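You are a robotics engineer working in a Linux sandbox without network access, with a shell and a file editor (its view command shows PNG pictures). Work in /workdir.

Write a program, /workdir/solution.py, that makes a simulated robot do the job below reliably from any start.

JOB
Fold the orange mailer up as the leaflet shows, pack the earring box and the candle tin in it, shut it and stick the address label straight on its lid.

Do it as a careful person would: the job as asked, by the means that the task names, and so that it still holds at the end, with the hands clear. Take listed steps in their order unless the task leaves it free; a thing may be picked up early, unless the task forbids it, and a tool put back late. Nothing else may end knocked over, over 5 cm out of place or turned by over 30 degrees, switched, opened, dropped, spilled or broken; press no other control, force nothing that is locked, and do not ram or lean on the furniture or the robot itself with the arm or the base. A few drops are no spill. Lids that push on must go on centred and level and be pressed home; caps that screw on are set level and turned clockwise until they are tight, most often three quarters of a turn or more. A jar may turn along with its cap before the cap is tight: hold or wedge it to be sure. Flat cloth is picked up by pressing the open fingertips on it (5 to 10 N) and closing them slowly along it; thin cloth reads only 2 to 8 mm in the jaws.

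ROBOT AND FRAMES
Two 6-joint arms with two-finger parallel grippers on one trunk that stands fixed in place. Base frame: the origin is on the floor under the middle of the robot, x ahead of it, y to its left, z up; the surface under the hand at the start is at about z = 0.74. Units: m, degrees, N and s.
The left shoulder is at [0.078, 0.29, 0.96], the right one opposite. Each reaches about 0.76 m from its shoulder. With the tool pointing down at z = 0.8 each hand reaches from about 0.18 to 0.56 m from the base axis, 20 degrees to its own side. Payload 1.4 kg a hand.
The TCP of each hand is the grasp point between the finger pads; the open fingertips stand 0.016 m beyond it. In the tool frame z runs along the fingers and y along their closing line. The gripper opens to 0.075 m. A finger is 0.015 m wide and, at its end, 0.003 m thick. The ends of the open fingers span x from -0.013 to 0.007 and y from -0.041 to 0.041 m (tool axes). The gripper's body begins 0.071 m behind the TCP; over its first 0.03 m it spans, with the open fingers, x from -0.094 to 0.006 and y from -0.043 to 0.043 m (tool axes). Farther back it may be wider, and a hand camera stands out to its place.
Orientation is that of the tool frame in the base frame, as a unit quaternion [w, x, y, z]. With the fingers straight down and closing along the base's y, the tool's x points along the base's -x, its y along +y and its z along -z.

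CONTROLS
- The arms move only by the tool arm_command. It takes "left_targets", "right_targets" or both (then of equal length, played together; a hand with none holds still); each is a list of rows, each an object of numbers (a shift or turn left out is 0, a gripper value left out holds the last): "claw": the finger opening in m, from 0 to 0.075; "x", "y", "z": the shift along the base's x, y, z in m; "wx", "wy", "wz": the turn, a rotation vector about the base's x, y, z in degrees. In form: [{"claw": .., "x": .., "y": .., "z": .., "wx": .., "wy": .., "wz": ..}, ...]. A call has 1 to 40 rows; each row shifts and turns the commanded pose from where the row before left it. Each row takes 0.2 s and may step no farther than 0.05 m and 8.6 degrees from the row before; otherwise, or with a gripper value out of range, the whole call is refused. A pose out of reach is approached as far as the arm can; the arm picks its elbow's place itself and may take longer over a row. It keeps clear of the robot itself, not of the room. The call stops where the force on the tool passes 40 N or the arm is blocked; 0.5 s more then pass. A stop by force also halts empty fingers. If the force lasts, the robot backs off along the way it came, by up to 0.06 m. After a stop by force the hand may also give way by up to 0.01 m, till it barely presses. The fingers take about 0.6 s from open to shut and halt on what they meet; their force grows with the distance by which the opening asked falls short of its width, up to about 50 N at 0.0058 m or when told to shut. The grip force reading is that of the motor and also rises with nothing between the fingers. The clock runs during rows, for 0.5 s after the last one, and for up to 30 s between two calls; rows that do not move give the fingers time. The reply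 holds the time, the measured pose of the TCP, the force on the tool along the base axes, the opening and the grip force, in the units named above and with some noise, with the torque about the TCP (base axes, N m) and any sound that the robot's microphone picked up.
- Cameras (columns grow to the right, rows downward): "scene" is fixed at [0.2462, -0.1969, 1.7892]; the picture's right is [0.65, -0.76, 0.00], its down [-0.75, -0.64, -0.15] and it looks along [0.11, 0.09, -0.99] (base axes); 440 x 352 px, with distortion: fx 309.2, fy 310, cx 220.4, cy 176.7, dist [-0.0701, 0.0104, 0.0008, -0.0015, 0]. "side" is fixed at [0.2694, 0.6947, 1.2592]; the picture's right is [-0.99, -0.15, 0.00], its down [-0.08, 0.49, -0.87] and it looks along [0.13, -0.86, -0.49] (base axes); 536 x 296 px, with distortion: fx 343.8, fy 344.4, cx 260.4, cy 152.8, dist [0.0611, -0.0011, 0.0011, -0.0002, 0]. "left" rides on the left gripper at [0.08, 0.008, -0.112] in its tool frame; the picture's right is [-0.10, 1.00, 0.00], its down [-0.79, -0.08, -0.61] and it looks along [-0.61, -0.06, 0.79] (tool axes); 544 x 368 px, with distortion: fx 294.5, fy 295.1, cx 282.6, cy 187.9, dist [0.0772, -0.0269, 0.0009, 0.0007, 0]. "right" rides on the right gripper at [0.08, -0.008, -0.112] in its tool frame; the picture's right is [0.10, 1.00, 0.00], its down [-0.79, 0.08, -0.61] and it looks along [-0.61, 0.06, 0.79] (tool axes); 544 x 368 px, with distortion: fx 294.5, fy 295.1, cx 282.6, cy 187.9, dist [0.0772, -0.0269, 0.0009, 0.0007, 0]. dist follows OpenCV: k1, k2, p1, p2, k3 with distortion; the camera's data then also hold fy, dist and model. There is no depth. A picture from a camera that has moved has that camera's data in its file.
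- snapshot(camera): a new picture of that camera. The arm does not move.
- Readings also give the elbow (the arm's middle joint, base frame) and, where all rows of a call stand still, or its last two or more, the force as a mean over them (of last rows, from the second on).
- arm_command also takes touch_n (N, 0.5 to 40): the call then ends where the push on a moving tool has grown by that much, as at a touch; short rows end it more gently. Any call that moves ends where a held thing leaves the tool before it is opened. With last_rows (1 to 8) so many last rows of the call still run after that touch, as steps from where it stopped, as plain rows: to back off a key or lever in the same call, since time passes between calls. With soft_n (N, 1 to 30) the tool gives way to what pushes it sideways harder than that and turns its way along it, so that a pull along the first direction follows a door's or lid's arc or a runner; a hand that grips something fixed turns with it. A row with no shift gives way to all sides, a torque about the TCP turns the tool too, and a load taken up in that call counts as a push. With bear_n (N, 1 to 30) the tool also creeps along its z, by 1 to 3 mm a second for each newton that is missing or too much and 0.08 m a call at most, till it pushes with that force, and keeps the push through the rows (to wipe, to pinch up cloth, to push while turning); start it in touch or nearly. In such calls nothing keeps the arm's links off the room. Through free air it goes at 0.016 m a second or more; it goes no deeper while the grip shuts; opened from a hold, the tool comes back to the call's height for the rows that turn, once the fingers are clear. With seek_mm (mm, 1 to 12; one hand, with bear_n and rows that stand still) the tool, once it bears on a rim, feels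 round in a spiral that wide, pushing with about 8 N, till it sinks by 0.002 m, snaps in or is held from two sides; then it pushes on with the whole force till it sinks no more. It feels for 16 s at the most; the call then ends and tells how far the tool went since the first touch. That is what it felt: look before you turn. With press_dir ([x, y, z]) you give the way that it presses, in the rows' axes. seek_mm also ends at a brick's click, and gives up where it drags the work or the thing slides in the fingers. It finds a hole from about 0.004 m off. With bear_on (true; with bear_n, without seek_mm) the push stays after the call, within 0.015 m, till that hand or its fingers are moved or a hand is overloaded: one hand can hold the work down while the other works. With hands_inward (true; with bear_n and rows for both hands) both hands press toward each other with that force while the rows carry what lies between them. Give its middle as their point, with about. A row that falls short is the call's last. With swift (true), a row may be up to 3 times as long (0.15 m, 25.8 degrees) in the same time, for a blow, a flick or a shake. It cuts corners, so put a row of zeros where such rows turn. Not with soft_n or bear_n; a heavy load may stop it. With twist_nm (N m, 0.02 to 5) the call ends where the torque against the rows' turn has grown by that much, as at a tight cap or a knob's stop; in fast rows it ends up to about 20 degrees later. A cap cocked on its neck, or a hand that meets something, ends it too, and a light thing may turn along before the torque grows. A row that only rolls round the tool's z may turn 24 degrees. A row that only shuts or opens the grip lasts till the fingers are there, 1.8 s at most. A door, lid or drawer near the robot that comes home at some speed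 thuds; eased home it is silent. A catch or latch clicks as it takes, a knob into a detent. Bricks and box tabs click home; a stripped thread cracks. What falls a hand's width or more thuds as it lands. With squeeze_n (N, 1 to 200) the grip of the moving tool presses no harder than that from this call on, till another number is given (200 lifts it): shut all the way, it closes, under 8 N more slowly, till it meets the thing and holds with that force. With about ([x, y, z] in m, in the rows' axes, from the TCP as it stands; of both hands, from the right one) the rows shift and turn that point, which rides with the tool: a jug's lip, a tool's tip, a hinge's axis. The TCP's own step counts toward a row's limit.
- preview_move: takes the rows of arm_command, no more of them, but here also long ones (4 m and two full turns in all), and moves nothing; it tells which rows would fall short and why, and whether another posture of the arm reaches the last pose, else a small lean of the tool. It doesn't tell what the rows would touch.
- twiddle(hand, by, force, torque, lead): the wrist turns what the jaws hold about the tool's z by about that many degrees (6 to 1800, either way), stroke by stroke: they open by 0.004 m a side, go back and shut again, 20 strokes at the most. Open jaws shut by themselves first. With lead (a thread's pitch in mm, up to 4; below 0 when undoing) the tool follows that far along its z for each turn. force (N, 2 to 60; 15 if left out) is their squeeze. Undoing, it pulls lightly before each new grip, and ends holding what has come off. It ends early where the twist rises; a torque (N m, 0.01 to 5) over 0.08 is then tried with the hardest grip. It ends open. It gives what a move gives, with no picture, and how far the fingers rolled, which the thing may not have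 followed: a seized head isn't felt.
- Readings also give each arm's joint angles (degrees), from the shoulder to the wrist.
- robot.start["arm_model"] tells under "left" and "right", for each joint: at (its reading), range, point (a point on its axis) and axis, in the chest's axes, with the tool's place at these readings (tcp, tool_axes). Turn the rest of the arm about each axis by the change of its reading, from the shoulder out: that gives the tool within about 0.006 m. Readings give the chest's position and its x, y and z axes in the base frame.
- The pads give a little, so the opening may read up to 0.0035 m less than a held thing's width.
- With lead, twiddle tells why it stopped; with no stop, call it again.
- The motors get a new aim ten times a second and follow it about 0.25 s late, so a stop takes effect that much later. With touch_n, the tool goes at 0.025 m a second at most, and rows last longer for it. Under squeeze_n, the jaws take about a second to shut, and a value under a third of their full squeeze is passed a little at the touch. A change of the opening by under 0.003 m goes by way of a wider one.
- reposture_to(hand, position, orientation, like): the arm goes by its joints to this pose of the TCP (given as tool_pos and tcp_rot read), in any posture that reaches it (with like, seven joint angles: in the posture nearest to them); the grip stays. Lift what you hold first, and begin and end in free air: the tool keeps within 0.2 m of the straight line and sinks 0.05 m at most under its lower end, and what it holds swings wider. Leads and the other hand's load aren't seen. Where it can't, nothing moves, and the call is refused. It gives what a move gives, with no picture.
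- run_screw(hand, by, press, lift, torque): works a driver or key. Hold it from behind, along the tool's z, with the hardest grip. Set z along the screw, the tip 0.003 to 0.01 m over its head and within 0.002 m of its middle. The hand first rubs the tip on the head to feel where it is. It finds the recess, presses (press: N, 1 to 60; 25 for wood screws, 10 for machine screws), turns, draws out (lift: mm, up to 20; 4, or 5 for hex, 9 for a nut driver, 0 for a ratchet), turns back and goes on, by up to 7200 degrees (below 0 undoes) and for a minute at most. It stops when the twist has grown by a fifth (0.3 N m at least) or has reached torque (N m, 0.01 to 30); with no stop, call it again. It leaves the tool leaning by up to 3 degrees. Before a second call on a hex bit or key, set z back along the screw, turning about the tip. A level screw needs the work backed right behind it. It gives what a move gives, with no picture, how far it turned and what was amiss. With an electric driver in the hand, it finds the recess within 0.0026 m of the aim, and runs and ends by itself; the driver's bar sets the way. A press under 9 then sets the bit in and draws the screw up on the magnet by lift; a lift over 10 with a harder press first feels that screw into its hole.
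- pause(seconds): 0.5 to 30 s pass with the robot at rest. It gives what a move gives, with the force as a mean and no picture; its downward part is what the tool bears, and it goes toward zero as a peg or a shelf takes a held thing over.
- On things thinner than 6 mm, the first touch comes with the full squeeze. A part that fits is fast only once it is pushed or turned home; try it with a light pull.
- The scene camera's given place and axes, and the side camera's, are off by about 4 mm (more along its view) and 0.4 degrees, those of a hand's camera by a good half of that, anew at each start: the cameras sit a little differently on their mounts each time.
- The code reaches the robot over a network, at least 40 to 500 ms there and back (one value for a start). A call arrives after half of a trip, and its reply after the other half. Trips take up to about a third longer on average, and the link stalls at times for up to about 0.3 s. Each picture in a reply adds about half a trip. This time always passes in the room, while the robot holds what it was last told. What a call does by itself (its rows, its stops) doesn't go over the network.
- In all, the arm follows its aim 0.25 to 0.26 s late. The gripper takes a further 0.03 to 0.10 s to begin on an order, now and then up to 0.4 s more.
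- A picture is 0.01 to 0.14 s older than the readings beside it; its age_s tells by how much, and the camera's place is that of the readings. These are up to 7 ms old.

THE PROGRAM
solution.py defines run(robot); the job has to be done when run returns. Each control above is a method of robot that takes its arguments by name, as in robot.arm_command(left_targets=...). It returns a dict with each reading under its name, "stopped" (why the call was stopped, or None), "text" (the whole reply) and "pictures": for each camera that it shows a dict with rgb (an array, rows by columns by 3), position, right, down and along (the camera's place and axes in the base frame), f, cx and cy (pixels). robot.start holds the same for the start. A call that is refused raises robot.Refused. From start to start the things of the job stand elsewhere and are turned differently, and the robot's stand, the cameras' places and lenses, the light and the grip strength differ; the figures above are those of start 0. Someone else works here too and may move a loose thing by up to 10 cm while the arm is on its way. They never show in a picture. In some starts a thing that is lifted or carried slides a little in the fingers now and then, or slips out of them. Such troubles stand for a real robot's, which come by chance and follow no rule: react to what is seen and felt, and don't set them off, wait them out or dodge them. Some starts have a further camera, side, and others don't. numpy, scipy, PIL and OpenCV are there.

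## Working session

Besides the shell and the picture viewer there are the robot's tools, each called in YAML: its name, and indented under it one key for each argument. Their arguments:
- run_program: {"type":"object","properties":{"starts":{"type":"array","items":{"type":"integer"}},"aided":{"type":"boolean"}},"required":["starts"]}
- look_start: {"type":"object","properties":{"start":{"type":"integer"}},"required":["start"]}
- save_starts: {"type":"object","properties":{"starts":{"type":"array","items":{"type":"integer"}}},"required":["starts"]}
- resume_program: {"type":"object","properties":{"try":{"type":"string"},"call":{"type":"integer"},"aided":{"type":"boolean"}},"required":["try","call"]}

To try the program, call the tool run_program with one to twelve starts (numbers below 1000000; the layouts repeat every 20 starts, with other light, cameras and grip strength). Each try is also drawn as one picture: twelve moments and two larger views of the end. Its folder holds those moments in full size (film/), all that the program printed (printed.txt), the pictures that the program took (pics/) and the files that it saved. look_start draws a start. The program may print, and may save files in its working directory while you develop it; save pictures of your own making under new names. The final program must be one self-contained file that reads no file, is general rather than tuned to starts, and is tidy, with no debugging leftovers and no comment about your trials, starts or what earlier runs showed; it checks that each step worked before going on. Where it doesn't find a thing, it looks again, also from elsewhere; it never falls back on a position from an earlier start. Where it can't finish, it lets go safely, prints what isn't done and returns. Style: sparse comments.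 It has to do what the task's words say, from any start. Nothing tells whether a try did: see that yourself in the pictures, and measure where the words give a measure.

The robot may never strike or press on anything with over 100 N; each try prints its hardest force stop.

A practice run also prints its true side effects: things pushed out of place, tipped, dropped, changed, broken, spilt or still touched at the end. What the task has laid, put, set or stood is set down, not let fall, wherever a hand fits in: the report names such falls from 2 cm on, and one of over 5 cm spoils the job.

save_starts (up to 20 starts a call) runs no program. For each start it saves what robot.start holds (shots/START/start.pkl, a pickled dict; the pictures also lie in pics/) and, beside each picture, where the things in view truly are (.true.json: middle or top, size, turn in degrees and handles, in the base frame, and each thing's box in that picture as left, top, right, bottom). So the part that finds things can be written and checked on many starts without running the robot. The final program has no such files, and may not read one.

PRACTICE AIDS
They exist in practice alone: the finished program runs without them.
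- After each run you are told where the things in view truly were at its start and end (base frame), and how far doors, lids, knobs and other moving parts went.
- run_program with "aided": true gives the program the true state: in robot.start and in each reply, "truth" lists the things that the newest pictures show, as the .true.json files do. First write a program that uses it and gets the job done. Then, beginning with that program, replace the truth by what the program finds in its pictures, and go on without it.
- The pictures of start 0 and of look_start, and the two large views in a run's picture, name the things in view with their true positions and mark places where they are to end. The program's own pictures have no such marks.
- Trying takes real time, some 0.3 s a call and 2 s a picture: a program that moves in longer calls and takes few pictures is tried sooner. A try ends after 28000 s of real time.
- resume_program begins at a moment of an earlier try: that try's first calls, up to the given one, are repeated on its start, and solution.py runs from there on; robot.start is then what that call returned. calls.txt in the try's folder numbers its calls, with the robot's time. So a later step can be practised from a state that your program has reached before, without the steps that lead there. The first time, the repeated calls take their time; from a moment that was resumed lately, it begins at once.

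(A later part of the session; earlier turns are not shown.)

```bash
cd /workdir; cat dev/core.py
```

```text
import re

import cv2
import numpy as np
from scipy.spatial.transform import Rotation

TABLE = 0.74
HANDS = ('left', 'right')
SIDE = {'left': 1, 'right': -1}


class Trouble(Exception):
    pass


# ---------------------------------------------------------------- geometry

def rx(a):
    c, s = np.cos(np.radians(a)), np.sin(np.radians(a))
    return np.array([[1, 0, 0], [0, c, -s], [0, s, c]])


def ry(a):
    c, s = np.cos(np.radians(a)), np.sin(np.radians(a))
    return np.array([[c, 0, s], [0, 1, 0], [-s, 0, c]])


def rz(a):
    c, s = np.cos(np.radians(a)), np.sin(np.radians(a))
    return np.array([[c, -s, 0], [s, c, 0], [0, 0, 1]])


def turn(v):
    return cv2.Rodrigues(np.radians(np.asarray(v, float)))[0]


def unturn(R):
    return np.degrees(Rotation.from_matrix(R).as_rotvec())


def wrap(a):
    return (a + 180) % 360 - 180


def polar(r, a):
    return r * np.array([np.cos(np.radians(a)), np.sin(np.radians(a))])


DOWN = np.diag([-1.0, 1.0, -1.0])


def tilt(az, pitch=0, roll=0):
    """Tool down, its slanted side facing az degrees left of +y; pitch tips it that way, roll to its left."""
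    return rz(90 + az) @ ry(-pitch) @ rx(roll) @ DOWN


# ---------------------------------------------------------------- arms

LIMITS = np.array([[-148, 173], [-88, 118], [2, 175], [-88, 88], [2, 178], [-118, 118]], float)
STIFFNESS = np.array([85, 85, 85, 15, 15, 12.0])
DEAD_BAND = np.array([0.27, 0.75, 0.46, 0.42, 0.42, 0.42])
UPPER, FORE, WRIST, BEND = 0.264, 0.2525, 0.0744, 13.65
FLANGE = np.array([0.044, 0, 0.1663])
TIP = np.array([-0.001, 0, 0.016])


def chain(q, sg):
    """TCP, tool axes, and a point and direction of each joint's axis."""
    o = np.array([0.06, sg * 0.3, 0.9609])
    R = rz(-sg * q[0])
    points, axes = [o], [np.array([0, 0, -sg * 1.0])]
    for step, angle in (((0.02, 0, 0), q[1]), ((0, 0, UPPER), q[2] - BEND), ((0, 0, FORE), q[3] + BEND)):
        o = o + R @ step
        points.append(o)
        axes.append(R[:, 1])
        R = R @ ry(angle)
    o = o + WRIST * R[:, 2]
    axes.append(-sg * R[:, 0])
    R = R @ rx(-sg * (q[4] - 90))
    axes.append(-sg * R[:, 2])
    R = R @ rz(-sg * q[5])
    return o + R @ FLANGE, R, np.array(points + [o, o]), np.array(axes)


def solve(p, R, sg):
    """Joint angles for a TCP pose, and the room left to the limits (mm of stretch or degrees)."""
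    w = p - R @ FLANGE - [0.06, sg * 0.3, 0.9609]
    az = np.degrees(np.arctan2(w[1], w[0]))
    M = rz(-az) @ R
    pitch = np.arctan2(M[0, 2], M[2, 2]) % (2 * np.pi)
    r = np.hypot(w[0], w[1]) - 0.02 - WRIST * np.sin(pitch)
    z = w[2] - WRIST * np.cos(pitch)
    e = np.arccos(np.clip((r * r + z * z - UPPER ** 2 - FORE ** 2) / (2 * UPPER * FORE), -1, 1))
    q2 = np.degrees(np.arctan2(r, z) - np.arctan2(FORE * np.sin(e), UPPER + FORE * np.cos(e)))
    q3 = np.degrees(e) + BEND
    q = np.array([-sg * az, q2, q3, np.degrees(pitch) - q2 - q3,
                  90 + sg * np.degrees(np.arcsin(np.clip(M[1, 2], -1, 1))),
                  -sg * np.degrees(np.arctan2(M[1, 0], M[1, 1]))])
    room = min((q - LIMITS[:, 0]).min(), (LIMITS[:, 1] - q).min(), 1000 * (UPPER + FORE - np.hypot(r, z)))
    return q, room


BLADE = np.array([(-1, 2, 13, 4), (-5, 3, 3, 7), (-3, 5, -12, 9), (-19, 5, -12, 9), (-5, 8, -33, 12), (-25, 8, -33, 12),
                  (-42, 8, -33, 12), (-6, 12, -55, 14), (-32, 12, -55, 14), (-58, 12, -55, 14), (-82, 12, -58, 13)]) / 1000
PALM = np.array([(x, y, -76, 17) for x in (-80, -56, -32, -8) for y in (-28, 0, 28)]
                + [(-44, 0, z, 33) for z in (-105, -130, -155, -180)]
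                + [(x, 0, -122, 10) for x in (0, 20, 40, 60)] + [(90, 0, -123, 25)]) / 1000
TRUNK = [(np.eye(3), np.array([0, 0, 0.87]), np.array([0.145, 0.45, 0.025])),
         (np.eye(3), np.array([0, 0, 1.2]), np.array([0.07, 0.07, 0.35]))]


def spheres(q, sg, claw):
    """Centres and radii of spheres that cover an arm from its elbow on."""
    p, R, J, axes = chain(q, sg)
    blade = BLADE + [0, claw / 2, 0, 0]
    hand = np.vstack([blade, blade * [1, -1, 1, 1], PALM])
    links = np.vstack([J[4] + np.outer([-0.015, 0.03, 0.07], sg * axes[4]), J[3] + np.outer([-0.015, 0.015], axes[3]),
                       np.linspace(J[2], J[3], 7)[:-1]])
    return np.vstack([p + hand[:, :3] @ R.T, links]), np.r_[hand[:, 3], np.full(len(links), 0.038)]


def gap(body, boxes):
    """The least distance of the spheres from the table and the boxes (stacked axes, centres, half sizes)."""
    centres, radii = body
    R, c, half = boxes
    out = np.maximum(np.abs((centres - c[:, None]) @ R) - half[:, None], 0)
    return min((np.sqrt((out * out).sum(2)) - radii).min(), (centres[:, 2] - radii).min() - TABLE)


def apart(a, b):
    return (np.linalg.norm(a[0][:, None] - b[0], axis=2) - a[1][:, None] - b[1]).min()


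def route(start, goal, room, margin):
    """Joint waypoints that keep room(q) over the margin, except close to the two ends."""
    lever = np.resize([7, 7, 5, 4, 3, 2.0], len(start)) / 1000
    far = lambda a, b: np.linalg.norm((a - b) * lever)
    ends = [(q, room(q) - 0.003) for q in (start, goal)]

    def free(a, b):
        steps = np.linspace(a, b, int(far(a, b) / 0.012) + 2)[1:]
        return all(room(q) >= min([margin] + [r + 0.15 * far(q, e) for e, r in ends]) for q in steps)

    if free(start, goal):
        return [start, goal]
    if len(start) > 6:
        return None
    rng = np.random.default_rng(0)
    trees = [[[start]], [[goal]]]
    for k in range(1500):
        spread = 15 + k / 15
        aim = np.clip(start + rng.random() * (goal - start) + spread * rng.uniform(-1, 1, 6), *(LIMITS + [5, -5]).T)
        a = min(trees[k % 2], key=lambda path: far(path[-1], aim))
        q = a[-1] + (aim - a[-1]) * min(1, 0.08 / far(aim, a[-1]))
        if solve(*chain(q, 1)[:2], 1)[1] < 4 or q[2] < BEND + 10 or not free(a[-1], q):
            continue
        trees[k % 2].append(a + [q])
        b = min(trees[1 - k % 2], key=lambda path: far(path[-1], q))
        if free(q, b[-1]):
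            path = (a + [q] + b[::-1])[::1 - 2 * (k % 2)]
            for _ in range(40):
                i, j = np.sort(rng.uniform(0, len(path) - 1, 2))
                u, v = (path[int(t)] + t % 1 * (path[int(t) + 1] - path[int(t)]) for t in (i, j))
                if int(j) > int(i) and free(u, v):
                    path = path[:int(i) + 1] + [u, v] + path[int(j) + 1:]
            return path
    return None


class Way:
    """A waypoint: a fingertip's place (finger +1 or -1, 0 for their middle) and the force it exerts."""

    def __init__(self, tip, R, claw, finger=0, force=(0, 0, 0), speed=0.15):
        self.R, self.claw, self.speed = R, claw, speed
        self.force = np.asarray(force, float)
        self.tip = np.asarray(tip, float)
        self.p = self.tip - R @ (TIP + [0, finger * claw / 2, 0])


class Arm:
    def __init__(self, name, reply):
        self.name, self.sg = name, SIDE[name]
        self.offset = np.zeros(6)
        self.bias = np.zeros(6)
        self.drag = np.zeros(6)
        self.read(reply)
        self.claw = self.opening
        self.lost = self.reset = False
        self.resync()

    def read(self, reply):
        w, x, y, z = reply[self.name + '_tcp_rot']
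        self.seen = np.array(reply[self.name + '_tool_pos']), Rotation.from_quat([x, y, z, w]).as_matrix()
        self.q = solve(*self.seen, self.sg)[0]
        self.opening = reply[self.name + '_opening']
        self.force = np.array(reply.get(self.name + '_mean force', reply[self.name + '_wrist_force']))

    def resync(self):
        self.sent = self.seen
        self.aim = self.q.copy()
        self.push = np.zeros(3)
        self.drag[:] = 0

    def pose(self):
        return chain(self.q + self.offset, self.sg)[:2]

    def tip(self, finger=0):
        p, R = self.pose()
        return p + R @ (TIP + [0, finger * self.opening / 2, 0])

    def aimed(self):
        return chain(self.aim + self.offset, self.sg)[:2]

    def give(self, q, force):
        """Joint deflections that make the fingertip exert this force."""
        p, R, points, axes = chain(q, self.sg)
        return np.degrees(np.cross(axes, p + R @ TIP - points) @ force / STIFFNESS)

    def steps(self, a, b):
        """How many rows the leg from state a to waypoint b needs."""
        p, R, force = a
        q = solve(b.p, b.R, self.sg)[0]
        sunk = np.linalg.norm(chain(q + self.give(q, b.force - force), self.sg)[0] - chain(q, self.sg)[0])
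        far = np.linalg.norm(b.p - p) + sunk
        spin = np.linalg.norm(unturn(b.R @ R.T))
        return int(np.ceil(max(far / (0.2 * b.speed), spin / min(6.0, 1.0 + 45 * b.speed), 1) - 1e-6))

    def rows(self, p, R, force, claw):
        q = solve(p, R, self.sg)[0] - self.offset
        if np.abs(q - self.aim).max() > 1e-4:
            self.drag = np.clip(self.drag + (q - self.aim) / 0.08, -1, 1)
        self.aim, self.push, self.claw, self.reset = q, force, claw, False
        p, R = chain(q + self.drag * DEAD_BAND - self.bias + self.give(q, force), self.sg)[:2]
        shift, spin = p - self.sent[0], unturn(R @ self.sent[1].T)
        scale = min(1, 0.049 / (np.linalg.norm(shift) + 1e-9), 8.5 / (np.linalg.norm(spin) + 1e-9))
        shift, spin = shift * scale, spin * scale
        self.sent = self.sent[0] + shift, turn(spin) @ self.sent[1]
        row = dict(zip(('x', 'y', 'z', 'wx', 'wy', 'wz'), map(float, np.r_[shift, spin])))
        return dict(row, claw=float(np.clip(claw, 0, 0.075)))


class Rig:
    def __init__(self, robot):
        self.robot = robot
        self.arms = {h: Arm(h, robot.start) for h in HANDS}
        self.text = ''

    def call(self, control, **arguments):
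        reply = getattr(self.robot, control)(**arguments)
        if 'left_tool_pos' in reply:
            for arm in self.arms.values():
                arm.read(reply)
        self.text += reply['text']
        return reply

    def move(self, paths, hold=0, **options):
        """Plays the hands' waypoints leg by leg together. Returns why it stopped early, or None."""
        self.text = ''
        arms = [self.arms[h] for h in paths]
        state = {a.name: (*a.aimed(), a.push) for a in arms}
        plan = {a.name: [] for a in arms}
        for leg in range(max(map(len, paths.values()))):
            ways = {a.name: paths[a.name][min(leg, len(paths[a.name]) - 1)] for a in arms}
            n = max(a.steps(state[a.name], ways[a.name]) for a in arms)
            for a in arms:
                (p, R, force), w = state[a.name], ways[a.name]
                spin = unturn(w.R @ R.T)
                for t in np.arange(1, n + 1) / n:
                    plan[a.name].append((p + t * (w.p - p), turn(t * spin) @ R, force + t * (w.force - force), w.claw))
                state[a.name] = w.p, w.R, w.force
        return self.play({h: rows + rows[-1:] * hold for h, rows in plan.items()}, **options)

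    def play(self, plan, carrying=False, **options):
        count, first = len(next(iter(plan.values()))), 0
        while first < count:
            part = {h: rows[first:first + 40] for h, rows in plan.items()}
            for a in self.arms.values():
                if a.reset and a.name not in plan and a.push.any():
                    part[a.name] = [(*a.aimed(), a.push, a.claw)] * min(40, count - first)
            reply = self.call('arm_command', **options,
                              **{h + '_targets': [self.arms[h].rows(*s) for s in rows] for h, rows in part.items()})
            stop = reply['stopped'] or ('out of reach' if 'out of reach' in reply['text'] else None)
            if not stop:
                first += 40
                continue
            for a in self.arms.values():
                if a.name in plan:
                    a.resync()
                    a.lost |= not reply['stopped']
                elif reply['stopped']:
                    a.sent, a.reset = a.seen, True
            row = re.search(r'row (\d+)', stop)
            if carrying or 'left the tool' not in stop or not row:
                return stop
            first += max(int(row.group(1)) - 1, 1)
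        return None

    def anchor(self, arm):
        """After a row out of reach the commanded pose is unknown; this sets it to the present one."""
        p, R = arm.seen
        self.call('reposture_to', hand=arm.name, position=p.tolist(),
                  orientation=np.roll(Rotation.from_matrix(R).as_quat(), 1).tolist())
        arm.resync()
        arm.sent, arm.lost = (p, R), False

    def obstacles(self):
        return TRUNK

    def travel(self, goals, margin=0.02):
        """Takes the hands through free air to these waypoints, together where they can, else in the given order."""
        arms = [self.arms[h] for h in goals]
        for a in arms:
            if a.lost:
                self.anchor(a)
        boxes = [np.array(v) for v in zip(*self.obstacles())]
        ends = []
        for a in arms:
            q, room = solve(goals[a.name].p, goals[a.name].R, a.sg)
            if room < 0:
                raise Trouble(f'the {a.name} hand cannot reach {goals[a.name].tip.round(3)}')
            ends.append(q)
            a.bias *= 1 - min(0.7, np.abs(q - a.aim - a.offset).max() / 60)

        def room(q):
            body = {a.name: spheres(a.q + a.offset, a.sg, a.claw) for a in self.arms.values() if a not in arms}
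            for a, joints in zip(arms, q.reshape(-1, 6)):
                body[a.name] = spheres(joints, a.sg, max(a.claw, goals[a.name].claw))
            return min([gap(body[h], boxes) for h in goals] + [apart(*body.values()) - 0.012])

        path = route(np.concatenate([a.aim + a.offset for a in arms]), np.concatenate(ends), room, margin)
        if path is None and len(arms) > 1:
            for h in goals:
                self.travel({h: goals[h]}, margin)
            return
        if path is None:
            raise Trouble(f'no free way for the {arms[0].name} hand')
        fine = np.vstack([path[:1]] + [np.linspace(a, b, 12)[1:] for a, b in zip(path, path[1:])]).reshape(-1, len(arms), 6)
        cost = np.full(len(fine) - 1, 1e-6)
        for k, a in enumerate(arms):
            poses = [chain(q, a.sg)[:2] for q in fine[:, k]]
            cost = np.maximum(cost, [max(np.linalg.norm(p1 - p0) / 0.042, np.linalg.norm(unturn(R1 @ R0.T)) / 7.5)
                                     for (p0, R0), (p1, R1) in zip(poses, poses[1:])])
        clock = np.r_[0, np.cumsum(cost)]
        ticks = np.linspace(0, clock[-1], int(clock[-1]) + 2)[1:]
        plan = {}
        for k, a in enumerate(arms):
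            joints = np.array([np.interp(ticks, clock, column) for column in fine[:, k].T]).T
            plan[a.name] = [(*chain(q, a.sg)[:2], np.zeros(3), goals[a.name].claw) for q in joints]
        stop = self.play(plan)
        if stop:
            raise Trouble(f'a move through free air was stopped: {stop}')

    def settle(self, *hands, within=0.0012):
        """Takes out what friction and sag have left, for hands in free air."""
        for _ in range(2):
            rows = {}
            for a in map(self.arms.get, hands):
                p, R = a.aimed()
                if np.linalg.norm(p - a.pose()[0]) < within:
                    continue
                miss = a.aim - a.q
                way = np.where(np.abs(a.drag) > 0.99, a.drag, np.sign(miss))
                a.bias = np.clip(a.bias - np.where(way == a.drag, miss, 0), -1.5, 1.5)
                # a joint that has overshot goes back and comes again from the same side
                a.drag = np.where(miss * way < -0.08, -1.3 * way, way)
                rows[a.name + '_targets'] = [a.rows(p, R, a.push, a.claw) for _ in range(2)]
                a.drag = way
                rows[a.name + '_targets'] += [a.rows(p, R, a.push, a.claw) for _ in range(2)]
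            if not rows:
                return
            self.call('arm_command', **rows)
```

```bash
cd /workdir; cat dev/card.py; cat dev/lab3.py; cat dev/stages.py
```

```text
from core import *

# ---------------------------------------------------------------- the mailer (mm; x right, y toward the lid)

CARD = 3.0


def _both(half):
    return half + [(-x, y) for x, y in half[::-1]]


def _panels():
    """name: (parent, a point of its crease, the crease's axis, outline in the flat blank)"""
    ear = [(79.8, 55), (124.5, 55), (127, 57.5), (127, 91), (103, 105), (79.8, 107)]
    panels = {
        'base': (None, (0, 0), (0, 0), _both([(83.2, -51.5), (83.2, 51.5)])),
        'front': ('base', (0, -51.5), (-1, 0),
                  _both([(2, -98.7), (7.5, -101.5), (11, -109.5), (79.8, -109.5), (79.8, -51.5)])),
        'back': ('base', (0, 51.5), (1, 0), _both([(79.8, 51.5), (79.8, 109.3)])),
        'lid': ('back', (0, 109.3), (1, 0), _both([(72, 109.3), (72, 209)])),
        'flap': ('lid', (0, 209), (1, 0), _both([(67, 209), (67, 243), (65.5, 250), (61, 256.5), (54, 260), (48, 261)])),
    }
    for s, end in ((1, '+'), (-1, '-')):
        for name, parent, x, outline in (
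                ('outer', 'base', 83.2, [(83.2, -53), (141.2, -53), (141.2, 53), (83.2, 53)]),
                ('top', 'outer' + end, 141.2, [(141.2, -48.7), (148, -48.7), (148, 48.7), (141.2, 48.7)]),
                ('inner', 'top' + end, 148, [(148, -48.5), (204.5, -46), (204.5, -11), (207, -9), (207, 9), (204.5, 11),
                                             (204.5, 46), (148, 48.5)]),
                ('front ear', 'front', 79.8, [(x, -y) for x, y in ear[::-1]]),
                ('back ear', 'back', 79.8, ear),
                ('wing', 'lid', 72, [(72, 111), (80, 112.5), (88, 116), (97, 122.5), (105, 131), (113, 142), (121, 154),
                                     (121, 185), (72, 201.5)])):
            panels[name + end] = parent, (s * x, 0), (0, -s), [(s * x, y) for x, y in outline[::s]]
    return {n: (p, np.r_[o, CARD / 2], np.r_[a, 0.0], np.c_[np.array(v), np.full(len(v), CARD / 2)])
            for n, (p, o, a, v) in panels.items()}


PANELS = _panels()


def fold(angles, R=np.eye(3), t=np.zeros(3)):
    """Each panel's rotation and shift from the flat blank, for these crease angles and this pose of the base."""
    frames = {'base': (R, t)}
    for name, (parent, origin, axis, _) in PANELS.items():
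        if parent:
            Rp, tp = frames[parent]
            Rc = Rp @ turn(axis * angles.get(name, 0.0))
            frames[name] = Rc, tp + (Rp - Rc) @ origin
    return frames


def panel_boxes(frames):
    """Bounding boxes (axes, centre, half size) of the panels, in metres."""
    boxes = []
    for name, (R, t) in frames.items():
        low, high = PANELS[name][3].min(0), PANELS[name][3].max(0)
        boxes.append((R, (R @ (low + high) / 2 + t) / 1000, (high - low + [0, 0, CARD]) / 2000))
    return boxes
from core import *
import pickle,glob
np.set_printoptions(suppress=True,linewidth=200)
OFF17={'left':np.array([0.66,-1.55,2.4,-2.63,0.72,1.49]),'right':np.array([-0.94,0.66,0.12,0.72,-0.99,-2.21])}
N=None
TRUE={'front wall':'front','back wall':'back','lid':'lid','tuck flap':'flap',**{a+' '+b:c+d for a,d in(('right','+'),('left','-')) for b,c in(('front ear','front ear'),('back ear','back ear'),('outer wall','outer'),('wall top','top'),('inner wall','inner'),('lid wing','wing'))}}
class Lab(Rig):
    """fingertip places in mm in the mailer's frame"""
    def __init__(s,robot,run=None,n=0):
        Rig.__init__(s,robot); s.n=n; s.log=[]; s.states={}; s.last={}; s.truth={}
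        if run:
            s.states={k:v for k,v in pickle.load(open(glob.glob('/workdir/runs/%s_*/states.pkl'%run)[0],'rb')).items() if k<=n}
            s.__dict__.update(pickle.loads(s.states[n]))
            for a in s.arms.values(): a.lost=getattr(a,'lost',False); a.reset=getattr(a,'reset',False)
    def dry(s): return type(s.robot).__name__=='Mock'
    def keep(s): s.states[s.n]=pickle.dumps({k:v for k,v in s.__dict__.items() if k not in('robot','log','states','n','obstacles')})
    def call(s,control,**a):
        if control!='arm_command': s.keep()
        r=Rig.call(s,control,**a); s.n+=1
        if 'truth' in r: s.truth={t['name']:t for t in r['truth']}
        s.known={**s.truth,**getattr(s,'known',{})} if s.dry() else {**getattr(s,'known',{}),**s.truth}
        s.log.append((control,r,{h:a.q.copy() for h,a in s.arms.items()},{h:a.opening for h,a in s.arms.items()}))
        notes=[l for l in r['text'].split('\n') if not l.startswith(('t:','left_','right_','chest','truth','stops so far','stopped')) and 'joints allow' not in l and l.strip()]
        if control!='snapshot' and (r['stopped'] or notes): print('  !',s.n,r['stopped'],notes)
        return r
    def move(s,*a,**k): s.keep(); return Rig.move(s,*a,**k)
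    def save(s): s.keep(); pickle.dump(s.log,open('log.pkl','wb')); pickle.dump(s.states,open('states.pkl','wb'))
    def setup(s,cx,cy,yaw,off=None):
        s.o=np.array([cx,cy,TABLE]); s.M=rz(yaw)
        if off:
            for h in HANDS: s.arms[h].offset=off[h]
    def way(s,h,w):
        """w=(xyz, R, claw, finger, force, speed); R, claw, finger, speed are sticky"""
        w=list(w)+[None]*6; l=s.last.get(h,[None,None,40,0,None,150])
        for k in (0,1,2,3,5):
            if w[k] is None: w[k]=l[k]
        s.last[h]=w[:6]
        W=Way(s.o+s.M@(np.array(w[0],float)/1000),s.M@w[1],w[2]/1000,w[3],s.M@np.array((0,0,0) if w[4] is None else w[4],float),w[5]/1000)
        q,room=solve(W.p,W.R,SIDE[h])
        if room<2: print('  REACH',h,np.round(w[0]),q.round(),round(room,1))
        return W
    def mv(s,left=None,right=None,tag='',settle=False,**kw):
        paths={h:[s.way(h,w) for w in p] for h,p in (('left',left),('right',right)) if p}
        stop=s.move(paths,**kw)
        if stop and 'touch_n' not in kw: raise Trouble('stopped at call %d: %s'%(s.n,stop))
        if settle: s.settle(*(paths if settle is True else [settle]))
        for h in paths if tag and not s.dry() else ():
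            a=s.arms[h]
            print(s.n,tag,h[0],'cmd',np.round(s.last[h][0]).astype(int),'at',(s.M.T@(a.tip(s.last[h][3])-s.o)*1000).round(1),'F',(s.M.T@a.force).round().astype(int),'op',round(a.opening*1000,1),s.state() if h==list(paths)[-1] else '')
    def angles(s): return {v:s.known['orange mailer '+k]['now'] for k,v in TRUE.items() if 'orange mailer '+k in s.known}
    def obstacles(s):
        I=np.eye(3); B=TRUNK+[(I,np.array([0.433,-0.323,0.778]),np.array([0.075,0.06,0.04])),(I,np.array([0.8,0,0.9]),np.array([0.12,0.4,0.2]))]
        B+=[(I,np.array(s.known[n]['centre']),np.array([0.033,0.033,0.009])) for n in ('earring box','candle tin') if n in s.known]
        return B+panel_boxes(fold({**s.angles(),**getattr(s,'assume',{})},s.M,s.o*1000))
    def go(s,tag='',margin=0.02,**goals):
        s.keep(); s.travel({h:s.way(h,w) for h,w in goals.items()},margin)
    def ang(s,n): return s.known.get('orange mailer '+n,{}).get('now',np.nan)
    def state(s):
        T=s.truth; ab=lambda n:''.join(w[0] if w not in ('lid','wing') else w[:2] for w in n.split()[2:])
        m=T.get('orange mailer'); pos=''
        if m: pos='%s y%+.0f t%s'%((s.M.T@(np.array(m['centre'])-s.o)*1000).round().astype(int),wrap(m['yaw']-np.degrees(np.arctan2(s.M[1,0],s.M[0,0]))),m['tilt'])
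        return '| '+pos+' '+' '.join('%s=%.0f'%(ab(n),t['now']) for n,t in sorted(T.items()) if 'now' in t and n.startswith('orange') and abs(t['now'])>0.9)
    def see(s,*cams):
        T={}
        for c in cams or ('side',): s.call('snapshot',camera=c); T.update(s.truth)
        s.truth=T
        if not s.dry(): print('  ',s.n,'SEE',s.state())
        return T
    def track(s,*cams):
        if s.dry(): return s.see(*cams)
        m=(s.see(*cams) if cams else s.truth)['orange mailer']; s.setup(*m['centre'][:2],m['yaw'])
    def pause(s,t): s.call('pause',seconds=t)
from card import *
def on(panel,ang,pose,pt,R):
    Rp,tp=fold(ang,*pose)[panel]; return Rp@np.array(pt,float)+tp,Rp@R
def tipped(a):
    R=rx(-a); o=np.array([0,51.5,1.5]); return R,o-R@o
FLAT=(np.eye(3),np.zeros(3))
def backframe(L):
    m=L.truth['orange mailer back wall']['centre']; yaw=L.truth['orange mailer']['yaw']
    c=np.array(m[:2])-(rz(yaw)@[0,0.0804,0])[:2]; L.setup(*c,yaw)
def lean(az,lx,ly): return turn((-ly,lx,0))@tilt(az)
MIR=np.diag([-1.,1,1])
def mir(path,s):
    """mirror a right-side path to the left (s=-1)"""
    if s>0: return path
    out=[]
    for w in path:
        w=list(w)+[None]*(6-len(w))
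        if w[0] is not None: w[0]=MIR@np.array(w[0],float)
        if w[1] is not None: w[1]=MIR@w[1]@np.diag([1.,-1,1])
        if w[3] is not None: w[3]=-w[3]
        if w[4] is not None: w[4]=MIR@np.array(w[4],float)
        out.append(w)
    return out
def both(L,s,work=None,other=None,**k):
    w,o=('right','left') if s>0 else ('left','right')
    L.mv(**{h:mir(p,s) for h,p in ((w,work),(o,other)) if p},**k)
def goes(L,s,work=None,other=None,**k):
    w,o=('right','left') if s>0 else ('left','right')
    L.go(**{h:mir([p],s)[0] for h,p in ((o,other),(w,work)) if p},**k)
def flap_pt(a,b1,b2,r,y=0,off=1.5):
    """point on the right inner panel's outer face, r from its crease, and the inward normal"""
    R,t=fold({'outer+':a,'top+':b1,'inner+':b2})['inner+']
    return R@[148+r,y,1.5-off]+t,R[:,2]
from lab3 import *
H=tilt(-90,28,0); HOLD=(-50,-51.5,17)
def config(x,pitch,z=17):
    global H,HOLD
    H=tilt(-90,pitch,0); HOLD=(x,-51.5,z)
def pinch_front(L,s,**k):
    """the other hand takes the front wall"""
    f=L.ang('front wall'); y=-51.5-36/np.tan(np.radians(f))
    z=HOLD[2]-1; goes(L,s,other=((HOLD[0]-(85-z)*H[0,2]*0.85,y,85),H,46,0),**k)
    both(L,s,other=[((HOLD[0],y+2,z+14),N,N,N,N,100),((HOLD[0],y+4,z),N,N,N,N,60)],settle=True)
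    both(L,s,other=[((HOLD[0],-52.5,z),N,0)],hold=3,tag='pinch')
def slide(L,s,cx,cy,yaw):
    c0=L.o[:2].copy(); y0=np.degrees(np.arctan2(L.M[1,0],L.M[0,0])); P=[]; h='left' if s>0 else 'right'
    for t in (0.25,0.5,0.75,1):
        L.setup(*(c0+t*(np.array([cx,cy])-c0)),y0+t*(yaw-y0)); P.append(L.way(h,mir([((HOLD[0],-52.5,17.5),H,0,0,N,100)],s)[0]))
    L.move({h:P})
def press(L,s,F=14): both(L,s,other=[(HOLD,H,0,0,(0,0,-F),60)])
def ears(L,s):
    def back(e,F):
        x,y=polar(35,-e)+polar(7,90-e); k=(-15,45,90,125,155)
        R=lean(np.interp(e,k,(0,-20,-40,-55,-60)),np.interp(e,k,(42,42,35,30,25)),np.interp(e,k,(0,-15,-20,-25,-30)))
        return ((80+x,51.5+y,12),R,2,0,(*polar(F,-90-e),0),80)
    def front(e,F):
        x,y=polar(35,e)+polar(7,e-90)
        return ((80+x,-51.5+y,12),lean(-60,30,np.interp(e,(0,90,155),(-15,-5,0))),2,0,(*polar(F,90+e),0),80)
    goes(L,s,work=((150,80,30),lean(0,42,0),2,0))
    both(L,s,work=[((135,74,14),N,N,N,N,100),back(-15,0)],settle='right' if s>0 else 'left')
    for es in ((10,45),(70,90),(110,125),(140,155)): both(L,s,work=[back(e,3.2) for e in es],tag=es[-1])
    L.pause(3)
    both(L,s,work=[back(120,0),back(80,0),back(55,0),((140,0,35),N,N,N,N,150),((155,-75,35),lean(-60,30,-15)),((125,-75,14),),front(-15,0)],tag='rest')
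    for es in ((10,45),(70,90),(110,125),(140,155)): both(L,s,work=[front(e,3.2) for e in es],tag=es[-1])
    L.pause(3)
    both(L,s,work=[front(120,0),front(80,0),front(55,0),((145,-15,35),N,N,N,N,150)],tag='rest')
def lid_up(L,s):
    R=tilt(0,0,40)
    both(L,s,work=[((160,20,60),R,2,0,N,150),((160,120,90),),((108,118,90),N,N,N,N,100),((108,75,100),),((108,56,100),N,N,N,(0,-1,0),60)],tag='lid')
    L.pause(2)
    both(L,s,work=[((108,80,100),N,N,N,N,60),((165,80,95),N,N,N,N,150)],tag='off')
def roll(L,s,y=-5):
    U=tilt(0,0,24); B=tilt(0,30,15)
    goes(L,s,work=((216,-30,30),U,2,1))
    both(L,s,other=[(HOLD,H,0,0,N,100),((HOLD[0],-51.5,44),N,0,N,N,60)],work=[((216,-30,12),N,2,1,N,60),((216,-30,3),U)],tag='raised')
    both(L,s,work=[((204,-30,2),N,N,N,(-3,0,0),50)],tag='under')
    def chord(f,Ln,Fa,Ft,R=U,v=50):
        x,z=polar(Ln,f); fx,fz=polar(-Fa,f)+polar(Ft,f+90)
        return ((83.2+x,-30,z-12),R,2,1,(fx,0,fz),v)
    both(L,s,other=[(HOLD,N,0,N,N,60),(N,N,0,N,(0,0,-14),60)],work=[chord(10,120,4,1),chord(14,119,4.5,1.5)],tag='down')
    def push(a,b,F,claw,r=40,R=B,y=y):
        p,n=flap_pt(a,b/2,b/2,r,y,3); return (p,R,claw,1,n*F,60)
    both(L,s,work=[chord(25,118,4,2),chord(38,117,3,2.4)],tag='38')
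    both(L,s,work=[push(50,20,2.5,2,R=tilt(0,15,22),y=-20),push(70,20,2.5,20)],tag='70')
    both(L,s,work=[push(80,22,3,40),push(90,26,3.5,56)],tag='90')
    both(L,s,work=[push(90,65,4,56)],tag='90,65')
    both(L,s,work=[push(90,95,4,56)],tag='90,95')
    both(L,s,work=[push(90,115,3,56,42)],tag='90,115')
    both(L,s,work=[((43,y,30),tilt(0,30,10),50,1,(0,0,-3),50)],tag='down')
    for c,z in ((38,24),(26,22),(16,22),(7,22)):
        both(L,s,work=[((81-c/2,y,z),tilt(0,30,c/6),c,0,(-1,0,-c/12),50)],hold=1,tag='sq%d'%c)
U=tilt(0,0,24); B=tilt(0,30,15)
def chord(f,Ln,Fa,Ft,R=U,v=50,dz=-12):
    x,z=polar(Ln,f); fx,fz=polar(-Fa,f)+polar(Ft,f+90)
    return ((83.2+x,-30,z+dz),R,2,1,(fx,0,fz),v)
def push(a,b,F,claw,r=40,R=B,y=-5,v=60):
    p,n=flap_pt(a,b/2,b/2,r,y,3); return (p,R,claw,1,n*F,v)
def lift_flap(L,s):
    goes(L,s,work=((216,-30,30),U,2,1))
    both(L,s,other=[(HOLD,H,0,0,N,100),((HOLD[0],-51.5,44),N,0,N,N,60)],work=[((216,-30,12),N,2,1,N,60),((216,-30,3),U)],tag='raised')
    both(L,s,work=[((204,-30,2),N,N,N,(-3,0,0),50)],tag='under')
    both(L,s,other=[(HOLD,N,0,N,N,60),(N,N,0,N,(0,0,-14),60)],work=[chord(10,120,4,1),chord(14,119,4.5,1.5)],tag='down')
    both(L,s,work=[chord(25,118,4,2),chord(38,117,3,2.4)],tag='38')
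    both(L,s,work=[push(50,20,2.5,2,R=tilt(0,15,22),y=-20),push(70,20,2.5,2)],tag='70')
    both(L,s,work=[push(50,10,0,2,R=tilt(0,15,22),v=150),push(25,0,0,2,R=tilt(0,0,30),v=150),((215,-5,50),tilt(0,0,40),N,N,N,150)],tag='off')
def lid_up2(L,s):
    R=tilt(0,0,40)
    both(L,s,work=[((205,90,80),R,2,0,N,150),((160,125,90),),((108,118,90),N,N,N,N,100),((108,75,100),),((108,56,100),N,N,N,(0,-1,0),60)],tag='lid')
    L.pause(2)
    both(L,s,work=[((108,80,100),N,N,N,N,60),((165,85,95),N,N,N,N,150),((215,70,70),),((215,-5,50),)],tag='off')
def roll_over(L,s,y=-5):
    both(L,s,work=[push(25,0,0,2,R=tilt(0,0,30),v=150),push(50,10,1,2,R=tilt(0,15,22),v=100),push(70,20,2.5,20)],tag='70')
    both(L,s,work=[push(80,22,3,40),push(90,26,3.5,56)],tag='90')
    both(L,s,work=[push(90,65,4,56)],tag='90,65')
    both(L,s,work=[push(90,95,4,56)],tag='90,95')
    both(L,s,work=[push(90,115,3,56,42)],tag='90,115')
    both(L,s,work=[((43,y,30),tilt(0,30,10),50,1,(0,0,-3),50)],tag='down')
    both(L,s,work=[((62,y,26),tilt(0,30,6),38,0,(-1,0,-3),50),((68,y,26),tilt(0,30,4),26,0,(-1,0,-2),50)],hold=1,tag='sq26')
    G=tilt(0,30,1)
    both(L,s,work=[((72,y,32),G,16,0,(0,0,-1),30),((78,y,38),G,12,0,N,30)],hold=1,tag='sq12')
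    both(L,s,work=[((79,y,38),G,0,0,N,50)],hold=5,tag='sq',squeeze_n=16)
    for z in (28,20,12): both(L,s,work=[((79,y,z),G,0,0,(0,0,-12),30)],tag='slide')
    both(L,s,work=[((79,y,18),G,0,0,N,30)],squeeze_n=200)
    both(L,s,work=[((79,y,18),G,30)],hold=2,tag='open')
    both(L,s,work=[((80,y-30,90),N,N,N,N,120)],tag='up')
def let_go(L,s):
    both(L,s,other=[(HOLD,H,0,0,N,60),((HOLD[0],-55,HOLD[2]),N,30)],hold=2)
    both(L,s,other=[((HOLD[0]-70*H[0,2],-58,85),N,N,N,N,120)],tag='off')
def seat(L,s):
    R=tilt(-45,0,0)
    both(L,s,work=[((79,0,80),R,4,0,N,120),((79,0,66),N,N,N,N,60)],settle='right' if s>0 else 'left')
    both(L,s,work=[((79,0,60),N,N,N,N,25),(N,N,N,N,(0,0,-12),40)],tag='12')
    both(L,s,work=[(N,N,N,N,(0,0,-22),40)],hold=2,tag='22')
    both(L,s,work=[((79,0,62),N,N,N,N,80),((85,-10,95),N,N,N,N,120)],tag='off')
def pack(L,name,x,az):
    t=L.known[name]; c=L.M.T@(np.array(t['centre'])-L.o)*1000; R=tilt(az,25,0); up=-R[:,2]/-R[2,2]
    c[2]=4; w=70 if 'tin' in name else 64
    L.go(left=(c+70*up,R,w,0)); L.mv(left=[(c+25*up,N,N,N,N,120)],settle=True); L.mv(left=[(c,N,N,N,N,50)],tag='at')
    L.mv(left=[(c,N,0)],hold=5,tag='grip',squeeze_n=20)
    Rp=tilt(0,25,0); op=L.arms['left'].opening*1000 if not L.dry() else 45
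    L.mv(left=[(c+[0,0,100],N,0,N,N,150),((-200,-15,95),Rp),((x,-15,95),),((x,3,70),),((x,4,28),N,N,N,N,120)],settle=True,carrying=True,tag='over')
    L.mv(left=[((x,5,7),N,N,N,(0,0,-2),40)],tag='down'); L.mv(left=[((x,5,7),N,op+7)],hold=3,tag='open')
    L.mv(left=[((x,0,65),N,N,N,N,120),((x,-25,100),)],tag='up',squeeze_n=200); print(L.see('left').get(name))
def pinch_lid(L,s):
    """the other hand takes the lid through its flat wing"""
    A=L.angles(); G=tilt(90,-50,0); d=-G[:,2]; y=51.5+122/np.tan(np.radians(A['back']+A['lid']/2)); p=np.array([-42,y,120])
    goes(L,s,other=(p+95*d,G,40,0)); both(L,s,other=[(p+30*d,N,N,N,N,120),(p,N,N,N,N,60)],settle=True)
    both(L,s,other=[(p,N,0)],hold=3,tag='pinch'); both(L,s,other=[((-42,53,120),N,0,N,N,50)],tag='upright')
    return (-42,53,120),G
def flap(L,s,hold):
    def w(e,F):
        y,z=polar(40,90+e)+polar(6,e); k=(-20,45,90,125,155); f=polar(F,180+e)
        R=lean(np.interp(e,k,(-70,-70,-70,-60,-60)),np.interp(e,k,(60,55,45,45,45)),np.interp(e,k,(5,0,-5,-25,-38)))
        return ((25,53+y,158+z),R,2,0,(0,*f),80),(hold[0],hold[1],0,0,(0,*(-f*[1,0])),80)
    goes(L,s,work=((110,85,240),w(-20,0)[0][1],2,0)); both(L,s,work=[w(-20,0)[0]],settle='right' if s>0 else 'left')
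    for es in ((5,25),(45,70),(90,110),(125,140)):
        P=[w(e,5.5) for e in es]; both(L,s,work=[p[0] for p in P],other=[p[1] for p in P],tag=es[-1])
    L.pause(15); print(L.state())
    P=[w(e,0) for e in (130,100,70)]; both(L,s,work=[p[0] for p in P]+[((120,0,200),N,N,N,N,150)],other=[p[1] for p in P],tag='rest')
def let_lid(L,s,hold):
    both(L,s,other=[(hold[0],hold[1],30)],hold=2); both(L,s,other=[(hold[0]-100*hold[1][:,2],N,N,N,N,120)],tag='off')
def wing(L,s,hold=None):
    y0=51.5+115/np.tan(np.radians(L.ang('back wall')))
    def w(e,F):
        d=np.clip(e+18,0,62); r=np.interp(e,(44,80),(28,40)); off=7.5+(49-r)*np.tan(np.radians(np.clip(d-e,0,18)))
        x,y=polar(r,-e)+polar(off-np.interp(e,(62,120),(0,4)),90-e); R=lean(-d,*polar(55,-d))
        return ((72+x,y0+y-F/5*(not hold)*np.interp(e,(0,45,90,135),(10,8,0,-6)),np.interp(e,(44,80),(104,107))),R,2,0,(*polar(F,-90-e),0),80)
    goes(L,s,work=((140,y0+35,125),lean(0,55,0),2,0))
    both(L,s,work=[w(-22,0)],settle='right' if s>0 else 'left')
    for es in ((0,20),(35,50),(65,80),(95,110),(125,140),(150,160)): both(L,s,work=[w(e,np.interp(e,(60,110),(4.8,3.8))) for e in es],other=hold and [(*hold,0,0,(*polar(np.interp(e,(60,110),(4.8,3.8)),90-e),0),80) for e in es],tag=es[-1])
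    L.pause(10); print(L.state())
    both(L,s,work=[w(130,0),w(100,0),w(70,0),((135,-25,130),N,N,N,N,150)],other=hold and [(*hold,0,0,N,80)],tag='rest')
def close(L,s):
    hinge=np.array([51.5,1.5])+polar(57.8,L.ang('back wall')); R0=tilt(90,30,0)
    def v(th,b,w,F,rho,speed=60):
        y,z=hinge+polar(100-b,90+th)+polar(1.5,th)
        return ((15,y,z),turn((rho,0,0))@R0,w,-1,(0,*F),speed)
    th0=L.ang('back wall')+L.ang('lid')-90
    p=v(th0,10,26,(0,0),0); goes(L,s,work=(np.array(p[0])+[15,8,35],*p[1:4]))
    both(L,s,work=[(np.array(p[0])+[0,5,14],N,N,N,N,80)],settle='right' if s>0 else 'left',tag='over')
    both(L,s,work=[(np.array(p[0])+[0,2,0],N,N,N,(0,0,-2),40),v(th0,16,26,(0,-5),0)],tag='in')
    both(L,s,work=[v(0,20,26,(-3,-9),0)],tag=0)
    for th,F,rho in ((12,(-2,-9),0),(25,(-1,-7),0),(40,(0,-5),10),(52,(0,-4),22),(60,(0,-3.7),30),(68,(0,-3.5),36)):
        both(L,s,work=[v(th,26,26,F,rho)],tag=th)
    both(L,s,work=[v(70,26,50,(0,-4),25)],hold=1,tag='open')
    both(L,s,work=[v(80,26,56,(0,-5),5)],tag=80); both(L,s,work=[v(88,26,56,(0,-6),-10)],tag=88)
    both(L,s,work=[v(91,26,56,(0,-10),-15)],tag=91); L.pause(10); print(L.state())
    both(L,s,work=[v(88,26,56,(0,0),-15),((15,-25,120),N,N,N,N,60)],tag='off')
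def crank(L,s,pt,normal,Rf,F0,chunks,hold=None,react=None,start=None):
    """pt(e): tip place, normal(e): push direction; the force adapts to the lag"""
    h='right' if s>0 else 'left'; a=L.arms[h]; F=F0; m=lambda v:MIR@v if s<0 else v
    for es in chunks:
        both(L,s,work=[(pt(e),Rf(e),2,0,F*normal(e),70) for e in es],other=hold and [(*hold,0,0,react(F*normal(e)),70) for e in es],tag=es[-1])
        e=es[-1]; n=L.M@m(normal(e)); q=a.aim
        c=1000*(Way(*[0*n,np.eye(3),0]).p*0+chain(q+a.give(q,n),a.sg)[0]+chain(q+a.give(q,n),a.sg)[1]@TIP-chain(q,a.sg)[0]-chain(q,a.sg)[1]@TIP)@n
        lag=(L.o+L.M@m(np.array(pt(e)))/1000-a.tip())@n*1000
        load=(F+lag/c); lag+=0.2*c*load
        F=float(np.clip(F+0.7*lag/c,0.7*F0,1.4*F0))
        if not L.dry(): print('     c %.1f lag %.1f load %.1f F %.1f'%(c,lag,load,F))
def flap2(L,s,hold):
    k=(-20,45,90,125,155)
    pt=lambda e:np.r_[25,np.array([53,160])+polar(43,90+e)+polar(5,e)]
    Rf=lambda e:lean(np.interp(e,k,(-70,-70,-70,-60,-60)),np.interp(e,k,(60,55,45,45,45)),np.interp(e,k,(5,0,-5,-25,-38)))
    nf=lambda e:np.r_[0,polar(1,180+e)]
    goes(L,s,work=((110,85,240),Rf(-20),2,0)); both(L,s,work=[(pt(-16),Rf(-16),2,0,N,80)],settle='right' if s>0 else 'left')
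    crank(L,s,pt,nf,Rf,8.5,((0,12),(30,),(48,),(66,),(84,),(102,),(120,),(136,)),hold,lambda f:-f*[0,1,0])
    L.pause(15); print(L.state())
    both(L,s,work=[(pt(e),Rf(e),2,0,N,80) for e in (125,100,70)]+[((120,0,200),N,N,N,N,150)],other=[(*hold,0,0,N,80)],tag='rest')
```

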